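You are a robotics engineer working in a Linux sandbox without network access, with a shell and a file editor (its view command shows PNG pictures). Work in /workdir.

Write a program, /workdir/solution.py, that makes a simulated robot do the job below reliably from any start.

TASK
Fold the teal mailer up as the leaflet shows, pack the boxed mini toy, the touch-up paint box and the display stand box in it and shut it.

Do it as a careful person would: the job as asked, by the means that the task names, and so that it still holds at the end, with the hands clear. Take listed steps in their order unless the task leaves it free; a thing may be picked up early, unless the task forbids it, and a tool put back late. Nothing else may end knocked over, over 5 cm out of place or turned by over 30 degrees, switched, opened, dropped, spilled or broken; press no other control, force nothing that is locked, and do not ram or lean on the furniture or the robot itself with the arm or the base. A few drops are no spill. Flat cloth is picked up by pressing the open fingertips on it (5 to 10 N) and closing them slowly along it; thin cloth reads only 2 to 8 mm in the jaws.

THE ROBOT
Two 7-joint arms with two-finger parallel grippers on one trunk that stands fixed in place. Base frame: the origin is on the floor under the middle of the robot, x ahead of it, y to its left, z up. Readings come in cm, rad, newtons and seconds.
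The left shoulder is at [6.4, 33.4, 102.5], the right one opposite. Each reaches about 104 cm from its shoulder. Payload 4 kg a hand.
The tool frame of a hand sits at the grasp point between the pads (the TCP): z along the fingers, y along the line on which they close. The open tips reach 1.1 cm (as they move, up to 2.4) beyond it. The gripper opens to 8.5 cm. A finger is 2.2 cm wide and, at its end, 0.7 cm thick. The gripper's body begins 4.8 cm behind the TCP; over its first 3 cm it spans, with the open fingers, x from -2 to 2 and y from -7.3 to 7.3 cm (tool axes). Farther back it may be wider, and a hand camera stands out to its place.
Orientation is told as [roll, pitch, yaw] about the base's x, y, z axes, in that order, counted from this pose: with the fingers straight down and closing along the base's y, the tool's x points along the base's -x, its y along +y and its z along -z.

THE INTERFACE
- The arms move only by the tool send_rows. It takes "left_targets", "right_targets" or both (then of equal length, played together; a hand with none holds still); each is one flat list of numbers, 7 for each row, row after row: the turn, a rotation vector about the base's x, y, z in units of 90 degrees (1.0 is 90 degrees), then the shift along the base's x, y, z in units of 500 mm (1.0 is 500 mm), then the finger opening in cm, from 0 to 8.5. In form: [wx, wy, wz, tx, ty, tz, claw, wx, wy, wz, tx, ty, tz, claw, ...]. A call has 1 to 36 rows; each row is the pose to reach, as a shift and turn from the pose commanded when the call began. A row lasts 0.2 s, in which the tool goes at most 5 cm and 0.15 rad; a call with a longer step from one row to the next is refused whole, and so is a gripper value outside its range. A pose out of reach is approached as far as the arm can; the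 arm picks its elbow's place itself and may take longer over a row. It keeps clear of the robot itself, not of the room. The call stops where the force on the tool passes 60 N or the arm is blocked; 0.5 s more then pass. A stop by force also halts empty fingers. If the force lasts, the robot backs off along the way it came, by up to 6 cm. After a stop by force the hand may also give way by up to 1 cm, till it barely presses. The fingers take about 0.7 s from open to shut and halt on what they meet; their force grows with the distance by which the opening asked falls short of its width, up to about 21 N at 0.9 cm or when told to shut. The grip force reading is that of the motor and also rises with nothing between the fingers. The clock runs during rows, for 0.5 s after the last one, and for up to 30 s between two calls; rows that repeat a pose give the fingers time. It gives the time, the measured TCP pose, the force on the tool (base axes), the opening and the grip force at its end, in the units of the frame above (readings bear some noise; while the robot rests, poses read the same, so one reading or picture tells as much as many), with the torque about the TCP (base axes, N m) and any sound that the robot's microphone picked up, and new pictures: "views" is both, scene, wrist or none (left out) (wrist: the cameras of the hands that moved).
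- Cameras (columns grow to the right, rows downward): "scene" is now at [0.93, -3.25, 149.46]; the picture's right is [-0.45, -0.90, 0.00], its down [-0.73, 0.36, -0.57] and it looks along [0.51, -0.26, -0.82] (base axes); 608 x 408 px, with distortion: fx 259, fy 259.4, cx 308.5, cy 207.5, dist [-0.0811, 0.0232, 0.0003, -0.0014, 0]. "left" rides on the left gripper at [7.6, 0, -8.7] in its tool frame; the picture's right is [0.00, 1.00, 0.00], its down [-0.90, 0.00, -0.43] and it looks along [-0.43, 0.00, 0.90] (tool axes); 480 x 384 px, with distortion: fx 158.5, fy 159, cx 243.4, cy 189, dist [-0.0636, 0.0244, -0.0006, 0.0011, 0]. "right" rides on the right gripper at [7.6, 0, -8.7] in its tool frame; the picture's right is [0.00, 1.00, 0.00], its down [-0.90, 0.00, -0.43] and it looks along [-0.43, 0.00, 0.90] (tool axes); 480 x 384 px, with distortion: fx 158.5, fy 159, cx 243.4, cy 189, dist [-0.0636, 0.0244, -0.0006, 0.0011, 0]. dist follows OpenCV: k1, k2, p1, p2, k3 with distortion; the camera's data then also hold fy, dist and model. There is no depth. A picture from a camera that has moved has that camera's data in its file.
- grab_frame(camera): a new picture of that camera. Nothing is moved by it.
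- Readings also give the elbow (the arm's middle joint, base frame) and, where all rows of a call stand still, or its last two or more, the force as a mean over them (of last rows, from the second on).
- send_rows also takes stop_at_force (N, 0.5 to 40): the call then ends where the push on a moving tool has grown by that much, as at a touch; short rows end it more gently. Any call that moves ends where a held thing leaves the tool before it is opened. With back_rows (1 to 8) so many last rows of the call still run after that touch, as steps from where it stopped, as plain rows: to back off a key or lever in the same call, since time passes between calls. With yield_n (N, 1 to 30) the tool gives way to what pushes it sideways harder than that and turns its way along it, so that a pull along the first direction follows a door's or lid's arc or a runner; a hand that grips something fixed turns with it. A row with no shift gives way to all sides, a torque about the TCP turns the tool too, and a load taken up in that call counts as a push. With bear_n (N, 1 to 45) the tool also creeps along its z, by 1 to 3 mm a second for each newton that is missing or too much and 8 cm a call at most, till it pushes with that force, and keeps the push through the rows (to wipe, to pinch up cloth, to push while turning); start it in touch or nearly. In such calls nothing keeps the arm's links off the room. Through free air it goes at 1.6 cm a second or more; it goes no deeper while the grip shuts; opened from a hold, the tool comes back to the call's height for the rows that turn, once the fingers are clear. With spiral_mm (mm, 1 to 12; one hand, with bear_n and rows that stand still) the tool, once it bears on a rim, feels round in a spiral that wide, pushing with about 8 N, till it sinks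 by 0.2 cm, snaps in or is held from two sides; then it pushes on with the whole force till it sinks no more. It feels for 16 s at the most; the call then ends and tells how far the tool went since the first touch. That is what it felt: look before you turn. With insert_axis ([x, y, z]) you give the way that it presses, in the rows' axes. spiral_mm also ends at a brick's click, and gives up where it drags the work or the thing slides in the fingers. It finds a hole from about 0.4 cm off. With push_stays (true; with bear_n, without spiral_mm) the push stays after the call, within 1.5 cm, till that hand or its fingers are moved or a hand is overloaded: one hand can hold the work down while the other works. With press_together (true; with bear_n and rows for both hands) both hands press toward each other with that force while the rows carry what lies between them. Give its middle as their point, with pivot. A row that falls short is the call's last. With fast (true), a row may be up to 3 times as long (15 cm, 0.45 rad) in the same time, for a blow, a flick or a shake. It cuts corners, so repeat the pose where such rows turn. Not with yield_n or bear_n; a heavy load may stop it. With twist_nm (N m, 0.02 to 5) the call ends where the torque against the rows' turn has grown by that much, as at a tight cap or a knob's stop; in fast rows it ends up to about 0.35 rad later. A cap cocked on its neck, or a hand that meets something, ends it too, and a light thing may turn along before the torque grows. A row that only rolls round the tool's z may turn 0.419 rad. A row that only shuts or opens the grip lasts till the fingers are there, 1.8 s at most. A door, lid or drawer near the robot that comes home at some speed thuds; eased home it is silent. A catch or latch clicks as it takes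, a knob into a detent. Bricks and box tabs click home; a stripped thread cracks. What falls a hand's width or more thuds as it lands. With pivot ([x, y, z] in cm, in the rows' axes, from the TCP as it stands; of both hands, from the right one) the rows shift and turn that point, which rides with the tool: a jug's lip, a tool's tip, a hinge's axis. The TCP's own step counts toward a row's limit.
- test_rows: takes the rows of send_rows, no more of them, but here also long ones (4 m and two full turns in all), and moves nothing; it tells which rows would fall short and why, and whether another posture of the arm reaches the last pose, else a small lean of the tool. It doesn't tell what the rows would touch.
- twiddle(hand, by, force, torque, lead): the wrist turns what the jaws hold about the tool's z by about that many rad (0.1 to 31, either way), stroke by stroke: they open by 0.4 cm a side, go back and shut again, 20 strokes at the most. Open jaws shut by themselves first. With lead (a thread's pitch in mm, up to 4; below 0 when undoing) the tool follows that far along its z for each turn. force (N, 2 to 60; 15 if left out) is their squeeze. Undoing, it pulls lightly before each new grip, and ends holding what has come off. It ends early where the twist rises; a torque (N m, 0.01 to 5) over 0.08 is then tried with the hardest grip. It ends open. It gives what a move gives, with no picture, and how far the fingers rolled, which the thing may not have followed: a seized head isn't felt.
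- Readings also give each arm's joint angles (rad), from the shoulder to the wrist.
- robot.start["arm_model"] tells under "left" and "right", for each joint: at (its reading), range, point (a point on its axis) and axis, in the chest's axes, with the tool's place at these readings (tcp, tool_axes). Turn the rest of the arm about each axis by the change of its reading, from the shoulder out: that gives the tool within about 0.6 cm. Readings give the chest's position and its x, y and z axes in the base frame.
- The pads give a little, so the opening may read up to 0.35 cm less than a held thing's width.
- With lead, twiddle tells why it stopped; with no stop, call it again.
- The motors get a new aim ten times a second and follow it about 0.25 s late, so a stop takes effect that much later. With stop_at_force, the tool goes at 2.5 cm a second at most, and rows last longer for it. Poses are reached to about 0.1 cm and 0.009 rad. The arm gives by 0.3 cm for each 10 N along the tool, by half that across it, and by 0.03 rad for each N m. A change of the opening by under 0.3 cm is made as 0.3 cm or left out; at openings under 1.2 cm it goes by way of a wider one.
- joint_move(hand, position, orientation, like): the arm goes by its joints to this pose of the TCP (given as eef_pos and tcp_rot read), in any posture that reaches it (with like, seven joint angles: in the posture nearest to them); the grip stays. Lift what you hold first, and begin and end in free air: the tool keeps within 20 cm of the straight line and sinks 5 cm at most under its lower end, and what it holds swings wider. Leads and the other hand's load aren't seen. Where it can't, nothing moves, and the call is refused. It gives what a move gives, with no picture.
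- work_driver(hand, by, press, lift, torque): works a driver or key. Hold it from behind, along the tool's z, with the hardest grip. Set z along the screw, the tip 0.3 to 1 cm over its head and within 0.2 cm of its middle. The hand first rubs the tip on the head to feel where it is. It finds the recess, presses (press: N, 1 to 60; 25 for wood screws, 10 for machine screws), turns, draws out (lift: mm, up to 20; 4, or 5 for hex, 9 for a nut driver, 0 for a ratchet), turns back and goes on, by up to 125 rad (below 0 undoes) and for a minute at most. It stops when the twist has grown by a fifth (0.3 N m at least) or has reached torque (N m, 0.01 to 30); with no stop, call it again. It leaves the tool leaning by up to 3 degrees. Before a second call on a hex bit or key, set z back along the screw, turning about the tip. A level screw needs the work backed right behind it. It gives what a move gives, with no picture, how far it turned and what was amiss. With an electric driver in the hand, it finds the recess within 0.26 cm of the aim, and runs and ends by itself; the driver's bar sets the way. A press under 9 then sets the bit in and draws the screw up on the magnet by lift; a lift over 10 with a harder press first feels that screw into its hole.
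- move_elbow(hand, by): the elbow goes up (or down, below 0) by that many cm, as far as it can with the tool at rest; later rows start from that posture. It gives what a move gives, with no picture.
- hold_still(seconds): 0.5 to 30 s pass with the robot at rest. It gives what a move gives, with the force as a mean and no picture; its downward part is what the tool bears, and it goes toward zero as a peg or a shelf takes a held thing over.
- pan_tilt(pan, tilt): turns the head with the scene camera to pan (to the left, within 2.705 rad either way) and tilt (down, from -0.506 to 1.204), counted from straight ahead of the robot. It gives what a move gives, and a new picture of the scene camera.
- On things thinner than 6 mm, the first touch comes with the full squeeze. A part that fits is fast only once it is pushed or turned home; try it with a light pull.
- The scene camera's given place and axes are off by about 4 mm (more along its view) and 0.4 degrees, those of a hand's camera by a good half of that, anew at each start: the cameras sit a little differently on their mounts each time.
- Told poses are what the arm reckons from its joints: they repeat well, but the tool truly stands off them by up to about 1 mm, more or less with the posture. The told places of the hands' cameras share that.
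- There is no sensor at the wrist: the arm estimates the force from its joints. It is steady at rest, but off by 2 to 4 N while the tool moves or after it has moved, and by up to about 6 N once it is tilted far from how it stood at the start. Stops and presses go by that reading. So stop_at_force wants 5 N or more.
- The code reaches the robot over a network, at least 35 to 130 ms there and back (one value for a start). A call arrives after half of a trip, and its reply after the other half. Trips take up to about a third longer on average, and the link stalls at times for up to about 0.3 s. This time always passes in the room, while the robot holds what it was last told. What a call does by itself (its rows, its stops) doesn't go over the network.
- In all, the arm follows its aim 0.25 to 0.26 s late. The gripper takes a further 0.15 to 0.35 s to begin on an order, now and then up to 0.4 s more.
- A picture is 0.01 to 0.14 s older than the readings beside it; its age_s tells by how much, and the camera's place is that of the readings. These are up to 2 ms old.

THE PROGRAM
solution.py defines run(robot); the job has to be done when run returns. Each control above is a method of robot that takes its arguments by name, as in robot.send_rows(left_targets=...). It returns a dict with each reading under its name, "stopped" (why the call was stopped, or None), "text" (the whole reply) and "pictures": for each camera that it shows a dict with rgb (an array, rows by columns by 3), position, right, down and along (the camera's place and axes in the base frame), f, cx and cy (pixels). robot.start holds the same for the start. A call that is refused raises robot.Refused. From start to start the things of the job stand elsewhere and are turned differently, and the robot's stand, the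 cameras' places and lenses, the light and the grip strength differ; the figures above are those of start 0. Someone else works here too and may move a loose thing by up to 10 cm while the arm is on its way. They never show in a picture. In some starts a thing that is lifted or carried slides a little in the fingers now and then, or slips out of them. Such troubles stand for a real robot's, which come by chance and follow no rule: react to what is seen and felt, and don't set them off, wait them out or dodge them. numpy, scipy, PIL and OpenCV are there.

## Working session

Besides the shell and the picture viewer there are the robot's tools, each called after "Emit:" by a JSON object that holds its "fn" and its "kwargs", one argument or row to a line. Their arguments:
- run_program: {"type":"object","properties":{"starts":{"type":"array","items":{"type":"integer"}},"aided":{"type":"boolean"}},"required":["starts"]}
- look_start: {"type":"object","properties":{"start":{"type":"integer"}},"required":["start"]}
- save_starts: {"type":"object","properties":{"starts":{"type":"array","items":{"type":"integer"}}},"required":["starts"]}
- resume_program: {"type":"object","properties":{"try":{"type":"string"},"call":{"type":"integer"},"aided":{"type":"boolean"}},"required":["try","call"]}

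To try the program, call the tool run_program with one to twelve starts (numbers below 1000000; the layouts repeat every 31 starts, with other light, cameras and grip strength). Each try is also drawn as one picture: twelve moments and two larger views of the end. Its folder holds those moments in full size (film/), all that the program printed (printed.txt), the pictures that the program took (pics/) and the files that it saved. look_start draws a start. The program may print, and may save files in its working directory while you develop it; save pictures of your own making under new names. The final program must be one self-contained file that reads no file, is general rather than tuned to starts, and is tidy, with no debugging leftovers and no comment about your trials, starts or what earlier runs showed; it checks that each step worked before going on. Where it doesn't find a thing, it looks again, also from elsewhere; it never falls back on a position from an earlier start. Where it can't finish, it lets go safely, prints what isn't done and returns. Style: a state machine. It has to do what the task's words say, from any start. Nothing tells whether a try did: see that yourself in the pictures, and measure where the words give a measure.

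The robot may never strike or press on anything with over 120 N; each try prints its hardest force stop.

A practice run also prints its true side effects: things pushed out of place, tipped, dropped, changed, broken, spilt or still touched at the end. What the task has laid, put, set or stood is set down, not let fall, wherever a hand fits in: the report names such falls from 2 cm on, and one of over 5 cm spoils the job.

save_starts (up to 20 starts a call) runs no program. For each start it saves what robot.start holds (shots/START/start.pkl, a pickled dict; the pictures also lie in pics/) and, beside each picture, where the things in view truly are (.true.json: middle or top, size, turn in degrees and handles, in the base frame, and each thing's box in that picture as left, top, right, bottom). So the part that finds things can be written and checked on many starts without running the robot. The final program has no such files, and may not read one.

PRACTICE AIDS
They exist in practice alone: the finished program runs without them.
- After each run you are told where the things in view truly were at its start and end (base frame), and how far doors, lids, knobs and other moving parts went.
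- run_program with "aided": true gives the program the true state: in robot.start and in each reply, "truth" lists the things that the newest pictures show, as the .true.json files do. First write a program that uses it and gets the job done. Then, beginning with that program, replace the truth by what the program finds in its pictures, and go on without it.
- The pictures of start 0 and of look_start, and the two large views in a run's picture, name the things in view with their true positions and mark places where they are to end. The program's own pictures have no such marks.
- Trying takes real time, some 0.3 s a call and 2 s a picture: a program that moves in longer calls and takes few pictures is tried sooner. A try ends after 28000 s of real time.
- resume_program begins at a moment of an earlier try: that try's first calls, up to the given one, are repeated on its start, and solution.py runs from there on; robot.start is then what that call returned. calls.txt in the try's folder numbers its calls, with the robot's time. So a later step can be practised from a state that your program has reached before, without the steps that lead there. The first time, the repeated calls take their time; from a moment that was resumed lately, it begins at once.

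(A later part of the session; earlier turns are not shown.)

```bash
cd /workdir && sed -n 360,700p src/f_job.py
```

```text
    def fetch(self, name):
        """Draws an item that lies too far off to be grasped nearer, with the fingertips on its top."""
        item = self.items[name]
        fetching = self.planner.fetching(item, self.scenery(name))
        if not fetching:
            return False
        pin, place = fetching
        self.travel(pin.side, item.frame.place(drawn_back(pin.pose._replace(w=7))), but=name)
        seen = self.close_look(name, pin.side)
        if seen.frame.apart(item.frame, 0) > 2:
            raise Trouble(f'the {name} is not where it seemed to be')
        del self.items[name]
        start = Frame(seen.frame.x, seen.frame.y, item.frame.yaw)
        self.go(pin.side, [drawn_back(pin.pose), raised(pin.pose, 0.8)], frame=start)
        self.press(pin, start)
        self.drag(pin.side, start, place)
        return True

    # ---- the states

    def survey(self):
        """Finds the blank, the table and the items, and tunes the cameras on the blank."""
        self.mounts = {}
        for pan in (None, 0, -0.7, 0.7):
            if pan is not None:
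                self.hands.take_in(self.robot.pan_tilt(pan=pan, tilt=0.9))
            first = self.views()
            self.frame = find_blank(first[0])
            if self.frame:
                break
        else:
            raise Trouble('the mailer is not in sight')
        self.mounts, self.frame = tune_cameras(first, self.frame)
        self.table, before = Table(first[0], self.frame), self.frame
        self.planner = Planner(self.hands.arms, self.table)
        views = self.look()
        self.mounts, self.frame = tune_cameras(views + first if self.frame.apart(before) < 1 else views, self.frame)
        self.table = self.planner.table = Table(views[0], self.frame)
        self.find_items(views)
        return 'clear the way'

    def outlines_of_items(self):
        return {name: item.frame.to_base(cover(item_corners(item.size)[[0, 2, 6, 4]], 3)) for name, item in self.items.items()}

    def clear_the_way(self):
        """While the blank is still flat, moves the items that would be run over or be hard to reach later."""
        if len(self.items) < len(ITEMS):
            self.find_items(self.look())
        outlines = self.outlines_of_items()
        tour = self.planner.tour(self.planner.edge_place(self.frame, outlines.values())[0], outlines.values())
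        way, place = tour[:1] + [frame for leg in zip(tour, tour[1:]) for frame in way_between(*leg)], tour[-1]

        def keep_out(points):
            return np.min([footprint_gap(way_between(self.frame, tour[0]), FLAT_PARTS, points),
                           footprint_gap(way, LOW_PARTS, points) - 1,
                           footprint_gap(tour[1:] or tour, WORK_PARTS, points)], axis=0)
        for name in sorted(self.items, key=lambda n: length(self.items[n].frame.origin)):
            later = np.vstack([self.card(place, WALLS_UP), self.item_points(name)])
            if keep_out(outlines[name]).min() < -0.3 or self.planner.packing_room(self.items[name], later) < 0.3:
                if self.tries[self.state] < self.TRIES[self.state] and self.shift_item(name, keep_out, place):
                    self.find_items(self.look())
                    return None
        return 'overhang'

    def overhang(self):
        """Drags the blank till its front sticks out over the table's edge."""
        place, side = self.planner.edge_place(self.frame, self.outlines_of_items().values(),
                                              4 if self.tries[self.state] == 1 else 1)
        if self.planner.short_of_edge(self.frame, side) < 0.3 and place.apart(self.frame, 20) < 3:
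            return 'back crease'
        turning = abs(place.yaw - self.frame.yaw) > 1
        pin = max((pin_for_drag(s, 8 if turning else 4) for s in SIDES), key=lambda pin: min(
            self.planner.room(poses_of(pin), frame.origin, frame.yaw)[0] for frame in (self.frame, place)))
        self.stand_by([-pin.side])
        self.pin(pin)
        self.drag(pin.side, self.frame, place)
        self.frame = place
        self.look()
        return None

    def front_side(self):
        return max(SIDES, key=lambda s: min(self.planner.room_for(front_work, s, self.frame.origin, self.frame.yaw)[0], 3)
                   - 4 * max(0, self.planner.short_of_edge(self.frame, s)))

    def back_crease(self):
        """Breaks the back crease, so that the lid stands off the table and a finger can get under it."""
        self.loose, s = ['back'], self.front_side()
        if self.planner.short_of_edge(self.frame, s) > 1:
            return 'overhang'
        if self.angles.get('back', 0) > 17:
            return 'front wall'
        self.pin(pin_back_wall(-s))
        self.stroke(swing_stroke(s), {})
        self.lift(s, 13)
        self.lift(-s, 8)
        self.angles.update({'back': 30, 'rocked': 1})
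        self.look()
        return None

    def front_wall(self):
        self.loose, s = ['front', 'back'], self.front_side()
        angle, tries = self.angles.get('front', 0), self.tries[self.state]
        if angle > (72 if tries < 3 else 64):
            return 'work place'
        if angle < 35 and self.planner.short_of_edge(self.frame, s) > 1:
            return 'overhang'
        self.pin(pin_base(-s))
        self.stroke(front_stroke(s, angle, min(160, 145 + 5 * tries)), {'front': 78}, 1.0)
        self.lift(-s, 9)
        self.look()
        return None

    def make_room(self, steps, enough=LEAST_ROOM):
        """Unless the mailer has enough room for these steps, slides it to where it has more; tells whether it did."""
        place = self.planner.work_place(self.frame, steps, self.outlines_of_items().values(), enough)
        if place:
            self.carry_mailer(place)
        return bool(place)

    def work_place(self):
        return None if self.tries[self.state] < 4 and self.make_room(WALL_STEPS, AMPLE_ROOM) else 'back wall'

    def back_wall(self):
        self.loose, tries = ['back', 'front'], self.tries[self.state]
        if self.angles['back'] > (89.3 if tries < 4 else 80):
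            return 'ears'
        self.make_room([BACK_STEP])
        s = self.planner.best_side(BACK_STEP, self.frame)
        self.pin(pin_side(-s))
        self.stroke(back_stroke(s, self.angles['back'], BACK_BENDS[min(tries, 4) - 1]), {'back': 90}, 1.8)
        self.lift(-s, 5)
        self.look()
        return None

    def ears(self):
        self.loose = ['back', 'front']
        self.angles.update(ear_angles(self.seen, self.frame, self.angles))
        for s in SIDES:
            walls = [wall for wall in ('back', 'front') if self.angles[wall + ' ear', s] < 62]
            if walls:
                self.make_room([EAR_STEP[s]])
                self.pin(pin_by_ears(-s))
                for wall in walls:
                    self.stroke(ear_stroke(s, wall, self.angles[wall]), {(wall + ' ear', s): 85})
                self.lift(-s, 5)
                self.look()
                return None
        return 'side walls'

    def side_walls(self):
        """Rolls each side's strip up and over the ears, till its tabs click into the base."""
        if len(self.locked) == 2:
            return 'pack'
        s = -self.locked[0] if self.locked else -1
        if not self.locked and self.angles['back'] < 89:
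            self.square_back_wall()
        self.make_room([ROLL_STEP[s]])
        self.stand_by()
        self.hold_front_wall(-s)
        clicks, self.loose = self.hands.clicks, [(part, s) for part in SHUT_SIDE] + ['back', 'front']
        try:
            self.roll(s)
            self.lock(s, clicks)
        finally:
            if self.hands.clicks > clicks:
                self.locked.append(s)
                self.loose = [('wing', 1), ('wing', -1)]
                self.angles.update({'front': 90, 'back': 90, ('front ear', s): 90, ('back ear', s): 90})
        self.lift(s, 10)
        self.release_front_wall(-s)
        self.look()
        return None

    def square_back_wall(self):
        self.make_room([BACK_STEP])
        s = self.planner.best_side(BACK_STEP, self.frame)
        self.pin(pin_side(-s))
        self.stroke(nudge_stroke(s, self.angles['back']), {'back': 90})
        self.lift(-s, 5)

    def roll(self, s):
        """The hand on the front wall tips the blank, so that the other one gets under the strip and can roll it."""
        under, lifting, standing, rolling = side_wall_paths(s)
        angle, pivot = (9.5, 9.4) if self.locked else (7, 22.5)
        self.get_ready(s, under + lifting + standing + rolling)
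        self.go(-s, [tipped(-s, angle, pivot)], 0.5)
        self.go(s, under[1:])
        self.hands.move({-s: [self.frame.place(tipped(-s, a, pivot)) for a in (angle / 2, 0)],
                         s: [self.frame.place(pose) for pose in lifting]}, 1.0)
        self.go(s, standing, 1.5)
        self.go(s, rolling, 0.9)
        if self.hands.grip(s, 0) < 0.6:
            raise Trouble('the side wall is not in the fingers')
        self.angles.update({(part, s): 90 for part in SHUT_SIDE})

    def lock(self, s, clicks):
        """Rocks the pinched wall till its tabs have slid over their slots, then presses on its top, and
        goes on so till there have been more clicks."""
        for depth in (2.0, 2.4, 2.8):
            self.go(s, [on_side_wall(s, 0)])
            for rock in (8, 8, 10, 12, 14, 16):
                if self.hands.read(s, 'gripper_width') > 1.15:
                    self.go(s, [on_side_wall(s, 0, share * rock) for share in (1, -1, -1, 0, 0)], 0.4)
            self.go(s, [on_side_wall(s, 0, rock) for rock in (16, 16, 0, 0)], 0.4)
            self.hands.grip(s, 3)
            self.go(s, [raised(on_side_wall(s, 3), 6.5), over_side_wall(s, 8)], 2)
            with suppress(Trouble):
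                self.go(s, [over_side_wall(s, 6.9), over_side_wall(s, 6.9 - depth)], 0.5)
                self.hands.wait(4)
            self.go(s, [over_side_wall(s, 8)])
            if self.hands.clicks > clicks:
                return
            self.go(s, [raised(on_side_wall(s, 5), 6.5), on_side_wall(s, 5)], 2)

    def pack(self):
        """Sets the two low boxes in and slides them to the sides, then sets the toy between them."""
        views = self.look()
        self.packed = [name for name in ITEMS if self.is_packed(name, views)]
        name = next((name for name in PACKING_SIDE if name not in self.packed), None)
        if not name:
            return 'lid place'
        self.find_items(views, [name])
        grasps = [grasp for _, grasp in self.planner.packing_grasps(self.items[name], self.scenery(name))]
        usable = [g for g in grasps if self.planner.room_for(pack_work, g.side, self.frame.origin, self.frame.yaw)[0] > 0]
        if usable:
            self.set_in(name, usable[0])
        elif not (grasps and self.make_room([Step(pack_work, (grasps[0].side,))])):
            if not self.shift_item(name, lambda points: footprint_gap([self.frame], BOX_PARTS, points), self.frame):
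                raise Trouble(f'there is no way to take the {name}')
        return None

    def set_in(self, name, grasp):
        s, way, low = grasp.side, PACKING_SIDE[name], grasp.pose.p[2] + 2 * HALF_CARD
        self.pick(name, grasp)
        self.carry(self.frame.place(in_mailer(16 * s, low + 3, y=-1)))
        self.check_unmoved()
        width = self.hands.sent[s].w
        self.go(s, [in_mailer(x, low + z, width) for x, z in ((15 * s, 7.3), (2.1 * way, 7.3), (2.1 * way, 2.5))], 2)
        self.check_load()
        self.put_down(2 * HALF_CARD, 0.7 if way else 0.4)
        self.packed.append(name)
        if way:
            self.go(s, [in_mailer(-1.5 * way, low + 3, y=0.6)] * 4)
            if not self.go(s, [in_mailer(x * way, 1.0, y=0.6) for x in (-1.5, 1.9)], 0.5, touch=10):
                self.go(s, [in_mailer(1.2 * way, 1.0, y=0.6)])
        self.lift(s, 10)

    def lid_place(self):
        return None if self.tries[self.state] < 4 and self.make_room(LID_STEPS, 1) else 'wings'

    def wings(self):
        for s in SIDES:
            if self.angles.get(('wing', s), 0) < 72:
                self.hold_front_wall(-s)
                self.stroke(wing_stroke(s, self.angles.get(('wing', s), 0)), {('wing', s): 83})
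                self.release_front_wall(-s)
                self.look()
                return None
        return 'flap'

    def flap(self):
        self.loose, s = ['flap'], self.planner.best_side(Step(flap_work), self.frame)
        lid, flap = self.angles.get('lid', 0), self.angles.get('flap', 0)
        if flap > 40:
            return 'shut'
        self.hold_front_wall(-s)
        self.get_ready(s, [flap_grip(s, lid, flap, 5, 8)] + flap_path(s, flap))
        self.go(s, [flap_grip(s, lid, flap, 5), flap_grip(s, lid, flap)], 2)
        if self.hands.grip(s, 0) < 0.15:
            raise Trouble('the flap is not in the fingers')
        self.go(s, flap_path(s, flap))
        self.hands.wait(4)
        self.go(s, [flap_grip(s, -3, 75), flap_grip(s, 0, 57)])
        self.hands.grip(s, 4)
        self.go(s, [flap_grip(s, 0, 57, 4, 9)], 2)
        self.angles.update({'lid': 0, 'flap': 54})
        self.stand_by([s])
        self.release_front_wall(-s)
        self.look()
        return None

    def shut(self):
        """Tucks the flap in and presses the lid home. A lid whose flap missed is stood up for a new go."""
        self.loose, lid, flap = ['lid', 'flap'], self.angles['lid'], self.angles['flap']
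        if self.is_shut():
            return 'press home'
        missed = lid > 20 and not (lid > 70 and flap > 85)
        s = self.planner.best_side(Step(reopening_work if missed else tuck_work), self.frame)
        self.approach(-s, on_side_top(-s, 8))
        self.go(-s, [on_side_top(-s, 5.7)], 0.5)
        if missed:
            self.stroke(lid_stroke(s, lid, flap), {'lid': 5})
        else:
            self.tuck(s, lid)
        self.lift(s, 14)
        self.lift(-s, 12)
        self.look()
        if missed and self.angles['lid'] <= 20:
            self.loose, self.angles['flap'] = [], min(self.angles['flap'], 40)
            return 'lid place'
        return None

    def is_shut(self):
        return self.angles['lid'] > 84 and self.angles['flap'] > 78

    def press_home(self):
        """Presses the lid's front edge level with the walls, from where the mailer has ended up."""
        s = self.planner.best_side(Step(tuck_work), self.frame)
        self.approach(s, on_shut_lid(s, 8))
        self.go(s, [on_shut_lid(s, 7)])
        self.go(s, [on_shut_lid(s, 6.1)], 0.15)
        self.hands.wait(2)
        self.lift(s, 14)
        self.look()
        return 'done' if self.is_shut() else 'shut'

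    def tuck(self, s, lid):
        lowering, entering, pressing = tuck_paths(s, lid)
        if lid > 70:
            self.get_ready(s, [raised(pressing[0], 3)] + pressing)
        else:
            self.get_ready(s, lowering + entering + pressing)
            self.go(s, lowering[1:], 1.0)
            self.go(s, entering, 0.4)
        self.go(s, pressing, 0.5)
        self.hands.wait(5)
        self.angles.update({'lid': 90, 'flap': 90, ('wing', 1): 89, ('wing', -1): 89})


def run(robot):
    Job(robot).run()
```

```bash
cd /workdir && cat src/c_moves.py; cat dev_tail.py
```

```text
# ---------------------------------------------------------------- the moves, in the mailer's frame
# Folded card springs back by over a third, so each crease is bent well past square and held there.

# A finger's way round a crease, the seconds that it stays, and its way back.
Stroke = namedtuple('Stroke', 'side out seconds back')
# Fingertips that pin the card to the table, and how far they are sent into it.
Pin = namedtuple('Pin', 'side pose depth')

UPRIGHT_GRIP = aim(90, -90, 22)
LID_HINGE = vec(0, 6.275, 6.375)
LID_LENGTH = 11.9


def edge_at(point, R, width=0, across=0, along=0):
    """The pose that puts an edge of the fingertips, so far off in the tool's x and y, at a point."""
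    return Pose(vec(point) - R[:, 0] * across - R[:, 1] * along, R, width)


def lowest_edge_at(point, R, width=0):
    return edge_at(point, R, width, -1.1 * np.sign(R[2, 0]) * (abs(R[2, 0]) > 0.05))


def raised(pose, height):
    return pose._replace(p=pose.p + (0, 0, height))


def drawn_back(pose):
    """A pose from which the hand's camera sees, between the open fingers, what they are about to touch."""
    return pose._replace(p=pose.p - 4 * pose.R[:, 2] + (0, 0, 1.5))


def pin_for_drag(s, width):
    return Pin(s, lowest_edge_at((4 * s, 3, 0), aim(180, 0, 35, s), width), 0.6)


def pin_back_wall(s):
    return Pin(s, lowest_edge_at((4 * s, 10.2, 0), aim(90, 0, 35, s)), 1.8)


def pin_base(s):
    return Pin(s, lowest_edge_at((3.7 * s, 3.7, 0), aim(180, 0, 40, s)), 1.8)


def pin_side(s, x=19.2, toward=-40):
    return Pin(s, lowest_edge_at((x * s, 0, 0), aim(toward + 180, toward, 30, s), 6.5), 1.8)


def pin_by_ears(s):
    return pin_side(s, 17, 0)


def swing_stroke(s):
    """Gets under the overhanging front edge and swings the base up, which breaks the back crease."""
    R = aim(90, -90, 25)

    def at(angle, radius=17):
        return edge_at((5 * s, 6.15 - radius * cos(angle), 0.13 + radius * sin(angle)), R, across=1.1)
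    out = [edge_at((5 * s, -14, -2.8), R, across=1.1), at(-9.5, 17.6), at(-3, 17.4), at(5, 17.3)]
    return Stroke(s, out + [at(a) for a in (15, 30, 45, 60, 68)], 4, [at(a) for a in (60, 45, 30, 15)] + [at(15, 22)])


def front_stroke(s, start=0, most=150):
    """Gets under the overhanging front wall, or behind it if it is up already, and bends it over."""
    R = aim(90, -90, 25)

    def at(angle, radius=5):
        y, z = -6.15 - radius * cos(angle) - 0.13 * sin(angle), 0.13 + radius * sin(angle) - 0.13 * cos(angle)
        return edge_at((np.interp(angle, (20, 70), (5, 3.6)) * s, y, z), R, across=1.1)
    if start < 35:
        out = [edge_at((5 * s, -14, -2.8), R, across=1.1), at(-29, 5.9), at(-10, 5.3), at(5, 5.2), at(20, 5.1)]
    else:
        out = [at(start - 22, 8.5), at(start - 22)]
    out += [at(a) for a in (45, 70, 90, 115, 130, most) if a > start - 20]
    return Stroke(s, out, 7, [at(a) for a in (125, 105, 85, 65)] + [at(60, 9)])


def behind_wing(s, angle, radius=14):
    point = (11.7 * s, 6.15 + radius * cos(angle) + 0.9 * sin(angle), radius * sin(angle) - 0.2 * cos(angle))
    return edge_at(point, aim(180, 0, 28, s), across=1.1)


def back_stroke(s, start, most=165):
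    """Raises the back wall by the lid's wing, slides down onto the wall itself and bends it over."""
    def on_wall(angle, x, radius):
        point = (x * s, 6.85 + radius * cos(angle) + 0.13 * sin(angle), radius * sin(angle) - 0.13 * cos(angle))
        return edge_at(point, aim(180, 25, 25, s), across=-1.1)
    out = [behind_wing(s, start - 8, 17.5)] + [behind_wing(s, a) for a in np.linspace(start - 8, 118, 8)]
    out += [on_wall(128, 11, 13), on_wall(136, 7.5, 11), on_wall(142, 5, 8), on_wall(146, 4, 5.5), on_wall(most, 4, 5.5)]
    back = [on_wall(146, 4, 5.5), on_wall(138, 5, 8), on_wall(130, 7.5, 11), on_wall(122, 11, 13)]
    return Stroke(s, out, 7, back + [behind_wing(s, a) for a in (110, 95, 80, 70)] + [behind_wing(s, 70, 18)])


def nudge_stroke(s, start):
    """Sets the back wall square again after its ears have pushed it out."""
    out = [behind_wing(s, start - 10, 18), behind_wing(s, start - 10), behind_wing(s, 85), behind_wing(s, 94)]
    return Stroke(s, out, 2, [behind_wing(s, 72), behind_wing(s, 72, 18)])


def ear_stroke(s, wall, wall_angle=85):
    """Sweeps an ear round its crease. At the back the hand leans far, to keep clear of the lid and its wing."""
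    hinge, inward = 6.2 + 1.8 * cos(wall_angle), np.interp(wall_angle, (88, 96), (0, 4.5))

    def at(angle, radius=4.2):
        x, y = (9 + radius * cos(angle)) * s, hinge - radius * sin(angle)
        if wall == 'front':
            return Pose(vec(x, -y, 2.8), aim(180, 0, 5, s), 0)
        toward, lean, z = (np.interp(angle, (0, 45, 95), steps) for steps in (
            (-10, -35, -68), (55, 50 + inward, 43 + inward), (3.2, 3.6, 3.9)))
        return Pose(vec(x, y, z), aim(toward + 180, toward, lean, s), 0)
    out = [at(-38, 9), at(-60, 6.6), at(-30, 4.6), at(0, 4.4)] if wall == 'back' else [at(-46, 6.4), at(-27, 5.3), at(0, 4.7)]
    out += [at(20, 4.4)] + [at(a) for a in (45, 70, 95, 115, 133)]
    return Stroke(s, out, 5, [at(a) for a in (115, 95, 70, 45)] + [at(30, 7)])


def wing_stroke(s, start=0):
    def at(angle, radius=4.3):
        toward = np.interp(angle, (30, 60, 90, 115, 138), (0, -10, -25, -42, -60))
        return Pose(vec((8.2 + radius * cos(angle)) * s, 6.5 - radius * sin(angle), 11.3), aim(150, toward, 55, s), 0)
    behind = min(-32, start - 22)
    out = [at(behind + 7, 8.5), at(behind, 4.9)] + [at(a) for a in (-10, 15, 40, 65, 90, 105, 120, 135)]
    return Stroke(s, out, 5, [at(a) for a in (115, 95, 75, 55)] + [at(50, 8)])


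def on_front_wall(s, width=0, y=-6.25, lean=36):
    return Pose(vec(3.7 * s, y, 4.0), aim(180, 0, lean, s), width)


def tipped(s, angle, pivot):
    """The grip on the front wall, with the blank tipped about a line on that hand's side."""
    pose, R, line = on_front_wall(s), ry(angle * s), vec(pivot * s, 0, 0)
    return Pose(line + R @ (pose.p - line), R @ pose.R, 0)


def side_wall_paths(s):
    """A finger's ways to go under a side's strip, to lift it, to stand it up and to roll it inward."""
    def finger(x, z, width=0, outward=10, forward=22):
        return edge_at((x * s, 0, z), ry(outward * s) @ aim(90, -90, forward), width, along=-s * width / 2)

    def lifting(angle, outward, forward, radius=11.4):
        return finger(9.3 + radius * cos(angle) + 0.9 * sin(angle), radius * sin(angle) - 0.6 * cos(angle), 0, outward, forward)

    def rolling(angle):
        x = 9 + 4.8 * cos(angle) + (0.825 if angle < 180 else 0.125) * sin(angle)
        width = np.clip(9.5 - x + min(1.3, (270 - angle) / 40), 0.9, 6.6)
        return finger(x, 6.4 + 4.8 * sin(angle) - 0.15 * cos(angle), width)
    return ([finger(26, 2, 0, 40, 0), finger(21.3, 1.8, 0, 40, 0)],
            [lifting(15, 40, 0, 11.8), lifting(25, 40, 0, 11.6)],
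            [lifting(*a) for a in ((35, 40, 4), (45, 40, 8), (60, 33, 14), (75, 22, 19), (92, 10, 22))],
            [rolling(a) for a in range(105, 256, 15)] + [on_side_wall(s, 1.5)])


def on_side_wall(s, width, rock=0):
    return Pose(vec(8.98 * s, 0, 2), ry(rock * s) @ UPRIGHT_GRIP, width)


def over_side_wall(s, z):
    return lowest_edge_at((8.6 * s, 0, z), UPRIGHT_GRIP)


def on_side_top(s, z):
    """One fingertip on top of a side wall, clear of the lid."""
    R = aim(90, 0, 40, s)
    return edge_at((9.15 * s, -2, z), R, 3, along=1.5 * np.sign(R[2, 1]))


def on_lid(lid, distance):
    return LID_HINGE + distance * vec(0, -sin(lid), cos(lid))


def on_flap(lid, flap, distance):
    return on_lid(lid, LID_LENGTH) + distance * vec(0, -sin(lid + flap), cos(lid + flap))


def flap_grip(s, lid, flap, width=0, distance=2.6):
    return Pose(on_flap(lid, flap, distance) + (3.5 * s, 0, 0), rx(lid + flap) @ aim(180, 0, 30, s), width)


def flap_path(s, start=0):
    return [flap_grip(s, -flap / 12, flap) for flap in np.linspace(start, 92, 7)]


def tuck_paths(s, start=0):
    """One finger bends the flap in and the other brings the lid down, till the flap is behind the
    front wall; then the second finger alone presses the lid home."""
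    def both(lid, flap, lean=0, width=None, distance=3.2):
        front = on_flap(lid, flap, distance) + HALF_CARD * vec(0, cos(lid + flap), sin(lid + flap))
        across, normal = vec(0, cos(lean), sin(lean)), vec(0, cos(lid), sin(lid))
        width = width or ((LID_HINGE - front) @ normal + HALF_CARD) / (across @ normal)
        return Pose(front + across * width / 2 + (3 * s, 0, 0), rx(lean) @ aim(180, 0, 0, s), width)

    def level(y, lean, width):
        return Pose(vec(3 * s, y, 7.05) + width / 2 * vec(0, cos(lean), sin(lean)), rx(lean) @ aim(180, 0, 0, s), width)

    def rear(lid, distance):
        point = on_lid(lid, distance) + HALF_CARD * vec(0, cos(lid), sin(lid)) + (3 * s, 0, 0)
        return Pose(point - 4 * vec(0, cos(10), sin(10)), rx(10) @ aim(180, 0, 0, s), 8)
    bend = [both(start + lid, flap, 0, width, distance) for lid, flap, width, distance in (
        (-5, 20, 6, 7), (0, 32, 6, 4.2), (1, 52, 6, 4.3), (6, 62, 6, 4.3), (9, 80, 5.5, 4), (10, 100, 4.5, 3.6))]
    lower = [both(lid, 110) for lid in np.linspace(start + 14, 45, 4)] + [both(55, 110, 3), both(62, 110, 9)]
    enter = [both(67, 108, 13), both(71, 106, 16), level(-5.4, 9, 5.7), level(-5.7, 2, 6)]
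    return bend + lower, enter, [level(-8, 2, 8), rear(86, 7.7), rear(90, 8), rear(92, 8)]


def on_shut_lid(s, z):
    return Pose(vec(3 * s, -4, z), aim(180, 0, 0, s), 0)


def lid_stroke(s, start, flap):
    """Gets under the flap of a lid that is half shut and stands it up again."""
    def at(lid, x=6, below=1.2):
        point = on_flap(lid, flap, 3.3) - below * vec(0, cos(lid + flap), sin(lid + flap))
        return Pose(point + (x * s, 0, 0), aim(180, 0, 46, s), 0)
    first = min(start + 10, 66)
    out = [at(first, 12)] + [at(lid) for lid in np.linspace(first, -14, 8)]
    return Stroke(s, out, 4, [at(0), at(20, 6, 2), at(20, 13, 2)])


def in_mailer(x, z, width=0, y=0.1):
    return Pose(vec(x, y, z), UPRIGHT_GRIP, width)


def poses_of(*parts):
    """(side, pose) for all poses of strokes, pins and (side, poses) pairs."""
    poses = []
    for part in parts:
        if isinstance(part, Stroke):
            poses += [(part.side, pose) for pose in part.out + part.back]
        elif isinstance(part, Pin):
            poses.append((part.side, part.pose))
        else:
            poses += [(part[0], pose) for pose in part[1]]
    return poses


def front_work(s):
    return poses_of(swing_stroke(s), front_stroke(s), pin_back_wall(-s), pin_base(-s))


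def back_work(s):
    return poses_of(back_stroke(s, 25), nudge_stroke(s, 78), pin_side(-s))


def ear_work(s):
    return poses_of(ear_stroke(s, 'back'), ear_stroke(s, 'front'), pin_by_ears(-s))


def roll_work(s):
    return poses_of((s, sum(side_wall_paths(s), [])), (-s, [on_front_wall(-s)]))


def pack_work(s):
    return poses_of((s, [in_mailer(x, z, 4) for x, z in ((-2.5, 1), (2.5, 1), (0, 10))]))


def wing_work(s):
    return poses_of(wing_stroke(s), (-s, [on_front_wall(-s)]))


def flap_work(s):
    return poses_of((s, [flap_grip(s, 0, 0, 5, 8)] + flap_path(s)), (-s, [on_front_wall(-s)]))


def tuck_work(s):
    return poses_of((s, sum(tuck_paths(s), [])), (-s, [on_side_top(-s, 6)]))


def reopening_work(s):
    return poses_of(lid_stroke(s, 55, 55), (-s, [on_side_top(-s, 6)]))


# A work, the sides that it may be done from, and how far out the other side has to lie on the table for it.
Step = namedtuple('Step', 'work sides strip', defaults=(SIDES, 0))

BACK_STEP = Step(back_work, SIDES, 19.8)
EAR_STEP, ROLL_STEP = ({s: Step(work, (s,), 17.6) for s in SIDES} for work in (ear_work, roll_work))
WALL_STEPS = [BACK_STEP, EAR_STEP[1], EAR_STEP[-1], ROLL_STEP[-1], ROLL_STEP[1]]
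LID_STEPS = [Step(wing_work, (s,)) for s in SIDES] + [Step(flap_work), Step(tuck_work)]


def following(steps):
    """The steps to keep in mind when the mailer is moved for these."""
    return WALL_STEPS[WALL_STEPS.index(steps[-1]) + 1:][:1] if steps[-1] in WALL_STEPS[:-1] else LID_STEPS


# ================================================================ DEVELOPMENT ONLY
import base64, pickle, time, traceback
RESUME = None
STOP_AT = None
#HOOK
LOG = open('log.txt', 'w')
def log(*a):
    print(*a, file=LOG, flush=True)
def f1(v, n=1):
    return '[' + ' '.join(f'{x:.{n}f}' for x in np.ravel(v)) + ']'
TRUE = {'front': 'front wall', 'back': 'back wall', 'lid': 'lid', 'flap': 'lid flap'}
for _s in SIDES:
    for _a, _b in (('front ear', 'front ear'), ('back ear', 'back ear'), ('outer', 'outer wall'), ('top', 'wall top'), ('inner', 'inner wall'), ('wing', 'lid wing')):
        TRUE[_a, _s] = HAND[_s] + ' ' + _b
def short(k):
    return k if isinstance(k, str) else ''.join(w[0] for w in k[0].split()) + 'RL'[k[1] < 0]
JOINTS = []
class Spy:
    def __init__(s, robot, n):
        s._r, s.start, s.Refused, s.n, s.truth, s.job, s.t = robot, robot.start, robot.Refused, n, {}, None, 0
        s.see(robot.start)
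    def see(s, r):
        s.t = r.get('time_s', s.t)
        for t in r.get('truth') or []:
            s.truth[t['name']] = dict(t, n=s.n)
    def __getattr__(s, name):
        f = getattr(s._r, name)
        def call(**k):
            who = '>'.join(x.name for x in traceback.extract_stack()[:-1] if x.name not in ('run', '<module>', 'wrapped', 'go', 'move') and x.filename == traceback.extract_stack()[-1].filename)
            try:
                r = f(**k)
            except s.Refused as e:
                log('   REFUSED', who, e); raise
            if name == 'test_rows':
                s.n += 1
                if 'fall short' in r['text']: log('?? ', s.n, who, r['text'][:170])
                return r
            s.n += 1; s.see(r)
            if name != 'grab_frame':
                o = f'  {s.n} {who}'
                for h in HAND.values():
                    if h + '_targets' in k or name != 'send_rows':
                        R = tool_axes(r[h + '_tcp_rot']); w = r[h + '_gripper_width']; p = vec(r[h + '_eef_pos']) + R[:, 2] * tip_length(w)
                        fr = s.job.frame if s.job and s.job.frame else Frame(0, 0, 0)
                        o += f" {h[0]}{len(k.get(h + '_targets', [])) // 7} p{f1(fr.from_base(p))} F{f1(vec(r[h + '_contact_force']) @ fr.R, 0)} w{w:.2f}"
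                        q = vec(r[h + '_joint angles'])
                        JOINTS.append((s.n, h, q))
                        if s.job and s.job.table and s.job.table.gap(vec(r[h + '_elbow'])) < 12: o += ' ELBOW%.0f' % s.job.table.gap(vec(r[h + '_elbow']))
                        if (np.abs(q) > (2.9, 2.1, 2.9, 2.45, 2.9, 1.95, 2.9)).any(): o += ' Q' + f1(q)
                log(o, *([r['stopped']] if r['stopped'] else []), *[l for l in r['text'].splitlines() if l.startswith('heard')])
            return r
        return call
def report(job, spy):
    if not job.frame: return ''
    o = f'M({job.frame.x:.1f} {job.frame.y:.1f} {job.frame.yaw:.0f})'
    m = spy.truth.get('teal mailer')
    if m and m['n'] > spy.n - 6:
        o += f" err{f1((vec(job.frame.x, job.frame.y, 0) - (*m['centre'][:2], 0)) @ job.frame.R[:, :2])} {wrap(job.frame.yaw - m['yaw']):.1f}" + (f" tilt{m['tilt']}" if m['tilt'] else '')
    for k, name in TRUE.items():
        t = spy.truth.get('teal mailer ' + name) or (spy.truth.get('teal mailer tuck flap') if k == 'flap' else None)
        est = job.angles.get(k, 0); tr = t['now'] if t and t['n'] > spy.n - 6 else None
        if k in job.loose or (tr is not None and abs(tr - est) > 9):
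            o += f' {short(k)}={est:.0f}' + (f'/{tr:.0f}' if tr is not None else '')
    for k, it in job.items.items():
        t = spy.truth.get(k)
        if t and t['n'] > spy.n - 6 and job.state in ('survey', 'clear the way', 'pack'):
            o += f" {k.split()[-2]}{f1(it.frame.origin[:2] - t['centre'][:2])}{wrap(2 * (it.frame.yaw - t['yaw'])) / 2:.0f}"
    for k in job.packed:
        t = spy.truth.get(k)
        if t and m and job.state in ('pack', 'lid place'):
            o += f" {k.split()[-2]}@{f1(Frame(*m['centre'][:2], m['yaw']).from_base(t['centre']))}{wrap(2 * (t['yaw'] - m['yaw'])) / 2:.0f}"
    return o
def freeze(x):
    if isinstance(x, Frame): return ('#F', x.x, x.y, x.yaw)
    if isinstance(x, Table): return ('#T', freeze(x.__dict__))
    if isinstance(x, Pose): return ('#P', [freeze(v) for v in x])
    if isinstance(x, Found): return ('#I', [freeze(v) for v in x])
    if isinstance(x, Counter): return ('#C', dict(x))
    if isinstance(x, dict): return {k: freeze(v) for k, v in x.items()}
    if isinstance(x, list): return [freeze(v) for v in x]
    if isinstance(x, tuple): return tuple(freeze(v) for v in x)
    return x
def thaw(x):
    if isinstance(x, tuple) and x and isinstance(x[0], str) and x[0].startswith('#'):
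        if x[0] == '#F': return Frame(*x[1:])
        if x[0] == '#C': return Counter(x[1])
        if x[0] == '#T':
            t = Table.__new__(Table); t.__dict__ = thaw(x[1]); return t
        return {'#P': Pose, '#I': Found}[x[0]](*thaw(x[1]))
    if isinstance(x, dict): return {k: thaw(v) for k, v in x.items()}
    if isinstance(x, list): return [thaw(v) for v in x]
    if isinstance(x, tuple): return tuple(thaw(v) for v in x)
    return x
def tr(job, spy, tag='', keys=(), s=None):
    n = spy.n; get = lambda k: spy.truth.get('teal mailer ' + TRUE[k]) or spy.truth.get('teal mailer tuck flap' * (k == 'flap')) or {'n': -1}
    for c in CAMERAS:
        spy.grab_frame(camera=c)
        if all(get(k)['n'] > n for k in keys): break
    g = lambda k: get(k)['now'] if get(k)['n'] > n else np.nan
    m = spy.truth['teal mailer']; fr = Frame(*m['centre'][:2], m['yaw'])
    o = f'{tag:8s} {spy.n} d{f1(job.frame.from_base(fr.origin)[:2])}{wrap(fr.yaw - job.frame.yaw):.1f} ' + ' '.join(f'{short(k)}={g(k):.1f}' for k in keys)
    if m['tilt']: o += f" tilt{m['tilt']}"
    if s:
        a = np.cumsum([g((k, s)) for k in SHUT_SIDE]); tip = vec(9.3, .125) + sum(l * vec(cos(x), sin(x)) for l, x in zip((6.35, .65, 6.22), a))
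        h = job.hands; o += f" tip{f1(tip, 2)} F{f1(h.force(s) @ job.frame.R, 0)} w{h.read(s, 'gripper_width'):.2f} clicks{h.clicks}"
    print(o); log(o)
class Halt(BaseException): pass
def run(robot):
    memory = pickle.loads(base64.b64decode(RESUME)) if RESUME else None
    spy = Spy(robot, memory['n'] if memory else 0)
    if memory: spy.start = memory['start']
    job = spy.job = Job(spy); first = {k: v for k, v in spy.start.items() if k not in ('pictures', 'truth')}; saved = {}; t0 = time.time()
    if memory:
        job.__dict__.update(thaw(memory['job'])); job.tries[job.state] -= 1
        job.hands.sent, job.hands.readings, job.hands.clicks = thaw(memory['sent']), memory['readings'], memory['clicks']
        job.planner = Planner(job.hands.arms, job.table)
    if 'experiment' in globals():
        spy.n = AT_CALL; job.hands.readings = dict(robot.start)
        job.hands.sent = {s: job.hands.measured(s, (lambda w: 0 if w < 1.1 else min(w, 8.5))(job.hands.read(s, 'gripper_width'))) for s in SIDES}
        try: experiment(job, spy)
        except Exception: print(traceback.format_exc()[-700:])
        if not globals().get('GO_ON'): return
    if memory and job.state == 'ears': job.look()
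    trail = []
    def wrapper(name, f):
        def wrapped():
            saved[spy.n] = saved.get(spy.n) or dict(n=spy.n, start=first, sent=freeze(job.hands.sent), clicks=job.hands.clicks,
                readings={k: v for k, v in job.hands.readings.items() if k not in ('pictures', 'truth')},
                job=freeze({k: v for k, v in job.__dict__.items() if k not in ('robot', 'hands', 'states', 'planner', 'seen')}))
            pickle.dump(saved, open('ckpt.pkl', 'wb'))
            if name == STOP_AT: raise Halt
            n = spy.n
            try:
                return f()
            except Exception as e:
                log('!!', name, spy.n, repr(e)); raise
            finally:
                if spy.n > n:
                    log(f'== {name} {n}-{spy.n} t{spy.t:.0f}', report(job, spy)); trail.append(f'{name[:6]}{n}')
        return wrapped
    job.states = {k: wrapper(k, f) for k, f in job.states.items()}
    try:
        job.run()
    except Halt:
        pass
    except Exception:
        print(traceback.format_exc()[-700:]); log(traceback.format_exc())
    pickle.dump(JOINTS, open('joints.pkl', 'wb'))
    log('real %.0f s' % (time.time() - t0))
```

```bash
cd /workdir && cat lg.py; grep -n "clasp" runs/062_start83/log.txt | cut -c1-200 | tail -40; grep -h "^==\|^!!" runs/062_start83/log.txt | cut -c1-220
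```

```text
# python3 lg.py RUN [from to]  : state summary, or calls in range
import sys,glob,re
for r in sys.argv[1].split(','):
    d=(glob.glob(f'runs/{r}')+glob.glob(f'runs/{r}_*'))[0];L=open(d+'/log.txt').read().splitlines();print('#',d)
    if len(sys.argv)==2:
        for l in L:
            if not l.startswith('  ') or ('stopped' in l and not re.search(r'>lift .*held thing',l)) or 'REFUSED' in l or 'ELBOW' in l or l.startswith('  File'): print(re.sub(r' err\[-?0.[0-2] -?0.[0-2]\] -?0.\d| fit0.9\d| [fb]e[RL]=0/-\d+| t[RL]=90/8\d|; the commanded.*| t\d+(?= M)','',l)[:170])
    else:
        a,b=int(sys.argv[2]),int(sys.argv[3]);n=0
        for l in L:
            m=re.match(r'  (\d+) ',l)
            if m: n=int(m[1])
            if a<=n<=b and ('stand_by' not in l or 'stopped' in l or len(sys.argv)>4): print(re.sub(r'^(  \d+ )\w+>?',r'\1',l).replace('approach>travel','go')[:190])
168:  222 pack>set_in>pick>clasp>grip r5 p[20.1 15.0 0.7] F[1 -1 0] w5.49
169:  223 pack>set_in>pick>clasp>grip r5 p[20.1 15.0 0.7] F[1 -1 0] w5.16
170:  224 pack>set_in>pick>clasp>grip r5 p[20.1 15.0 0.8] F[-0 -1 0] w4.88
171:  225 pack>set_in>pick>clasp>grip r5 p[20.1 15.0 0.7] F[0 -0 0] w4.49
172:  226 pack>set_in>pick>clasp>grip r5 p[20.1 15.0 0.8] F[-0 0 -0] w4.16
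173:  227 pack>set_in>pick>clasp>grip r5 p[20.1 15.0 0.7] F[1 -1 1] w3.87
174:  228 pack>set_in>pick>clasp>grip r5 p[20.1 15.0 0.7] F[1 -1 1] w3.56
190:  248 pack>set_in>pick>clasp>grip r5 p[17.1 24.0 0.7] F[1 -0 0] w5.49
191:  249 pack>set_in>pick>clasp>grip r5 p[17.2 24.0 0.6] F[1 -0 0] w5.16
192:  250 pack>set_in>pick>clasp>grip r5 p[17.1 24.0 0.7] F[1 -0 -0] w4.88
193:  251 pack>set_in>pick>clasp>grip r5 p[17.1 24.0 0.6] F[1 -0 -1] w4.49
194:  252 pack>set_in>pick>clasp>grip r5 p[17.1 24.1 0.7] F[-0 0 -1] w4.16
195:  253 pack>set_in>pick>clasp>grip r5 p[17.1 24.1 0.6] F[-0 0 -1] w3.87
196:  254 pack>set_in>pick>clasp>grip r5 p[17.1 24.0 0.6] F[0 1 1] w3.56
212:  274 pack>set_in>pick>clasp>grip l5 p[-24.0 35.8 1.3] F[-1 -0 -0] w6.04
213:  275 pack>set_in>pick>clasp>grip l5 p[-24.0 35.8 1.3] F[-1 0 -0] w5.72
214:  276 pack>set_in>pick>clasp>grip l5 p[-24.1 35.8 1.3] F[-1 0 -0] w5.43
215:  277 pack>set_in>pick>clasp>grip l5 p[-24.1 35.8 1.3] F[-1 -0 -1] w5.12
216:  278 pack>set_in>pick>clasp>grip l5 p[-24.1 35.8 1.3] F[-1 -0 -1] w4.72
217:  279 pack>set_in>pick>clasp>grip l5 p[-24.1 35.8 1.3] F[0 -0 0] w4.45
218:  280 pack>set_in>pick>clasp>grip l5 p[-24.1 35.8 1.3] F[0 -0 0] w4.20
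219:  281 pack>set_in>pick>clasp>grip l5 p[-24.1 35.8 1.3] F[0 -0 0] w4.49
220:  282 pack>set_in>pick>clasp>grip l5 p[-24.1 35.8 1.4] F[-0 0 0] w4.08 stopped in row 5 (left hand): the held thing left the tool; the commanded pose is now the measured one heard: crack
221:  283 pack>set_in>pick>clasp>grip l1 p[-24.1 35.8 1.3] F[-0 0 0] w4.08
222:  284 pack>set_in>pick>clasp>grip l5 p[-24.1 35.8 1.3] F[-0 -1 -0] w4.49
223:  285 pack>set_in>pick>clasp>grip l5 p[-24.1 35.8 1.3] F[-0 -1 -0] w3.96
224:  286 pack>set_in>pick>clasp>grip l5 p[-24.1 35.8 1.3] F[-0 -1 -1] w4.36
225:  287 pack>set_in>pick>clasp>grip l5 p[-24.1 35.8 1.2] F[-0 -1 -0] w3.87
226:  288 pack>set_in>pick>clasp>grip l5 p[-24.1 35.8 1.3] F[-0 -1 -0] w4.28
227:  289 pack>set_in>pick>clasp>grip l5 p[-24.1 35.8 1.3] F[-0 -1 -0] w3.87
228:  290 pack>set_in>pick>clasp>grip l5 p[-24.1 35.8 1.3] F[-0 -1 -0] w4.16
229:  291 pack>set_in>pick>clasp>grip l5 p[-24.1 35.8 1.3] F[-0 -0 -1] w3.83
== survey 0-8 t12 M(55.7 1.6 -72) err[0.0 0.2] -0.3 mini[-0.0 0.0]0 paint[0.2 -0.0]1 stand[0.4 -0.0]3
== overhang 8-19 t32 M(50.5 2.0 -71) err[-0.0 0.2] 0.4
== back crease 19-38 t85 M(50.1 1.5 -69) err[-0.0 0.1] 0.3 back=30/30
== front wall 38-53 t130 M(50.2 1.5 -69) err[-0.0 0.2] -0.0 front=86/84 back=30/30
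== work place 53-67 t158 M(53.7 -2.7 -79) err[0.0 0.3] 0.1 front=86/85 back=30/29
== back wall 67-83 t199 M(53.2 -2.9 -77) err[0.1 0.2] 0.6 front=85/84 back=89/88 beR=0/-16 beL=0/-16
== back wall 83-99 t235 M(53.1 -3.0 -77) err[0.0 0.2] 0.5 front=84 back=93/92 beR=0/-24 beL=0/-24
== ears 99-120 t286 M(53.2 -2.9 -77) err[0.0 0.2] -0.0 front=80/77 back=83/82
== ears 120-143 t339 M(53.2 -2.9 -77) err[0.1 0.1] 0.2 front=80/77 back=81/80
== side walls 143-185 t432 M(53.4 -2.8 -77) err[0.0 0.4] 0.0 wR=-2/0 wL=3/1
== side walls 185-215 t508 M(53.4 -3.0 -77) err[0.0 0.2] 1.3 wR=3/0 wL=1/1
== pack 215-240 t558 M(53.4 -3.0 -77) err[0.0 0.2] 1.3 wR=3/0 wL=1/1 mini[0.3 0.1]-11 paint[0.2 0.0]-2 stand@[4.9 0.5 1.1]3
== pack 240-266 t612 M(53.5 -3.0 -76) err[0.1 0.2] 1.5 wR=4/0 wL=1/1 mini[0.2 0.1]-9 stand@[5.0 0.5 1.1]3 paint@[-5.0 0.2 1.2]0
== pack 266-301 t679 M(53.4 -2.9 -77) err[0.1 0.2] 1.4 wR=4/0 wL=1/1 paint@[-5.3 0.3 1.2]-1 stand@[5.0 0.5 1.1]3 mini@[0.1 0.4 1.6]1
== pack 301-305 t686 M(53.4 -2.9 -76) err[0.1 0.2] 1.5 wR=4/0 wL=1/1 mini@[0.1 0.4 1.6]1 paint@[-5.3 0.3 1.2]-1 stand@[5.0 0.5 1.1]3
== wings 305-322 t722 M(53.8 -2.6 -76) err[0.0 0.5] -0.2 wR=85/81 wL=4/1
== wings 322-339 t758 M(54.1 -2.5 -76) err[0.0 0.5] 0.1 wR=85/81 wL=93/84
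== flap 339-360 t806 M(54.1 -2.5 -76) err[0.0 0.2] 0.4 flap=54/51 wL=93/84
== shut 360-378 t855 M(53.5 -2.6 -72) err[0.0 0.1] -0.3 lid=90/89 flap=90/91
== press home 378-389 t871 M(53.5 -2.6 -72) lid=90/91 flap=91/89
```

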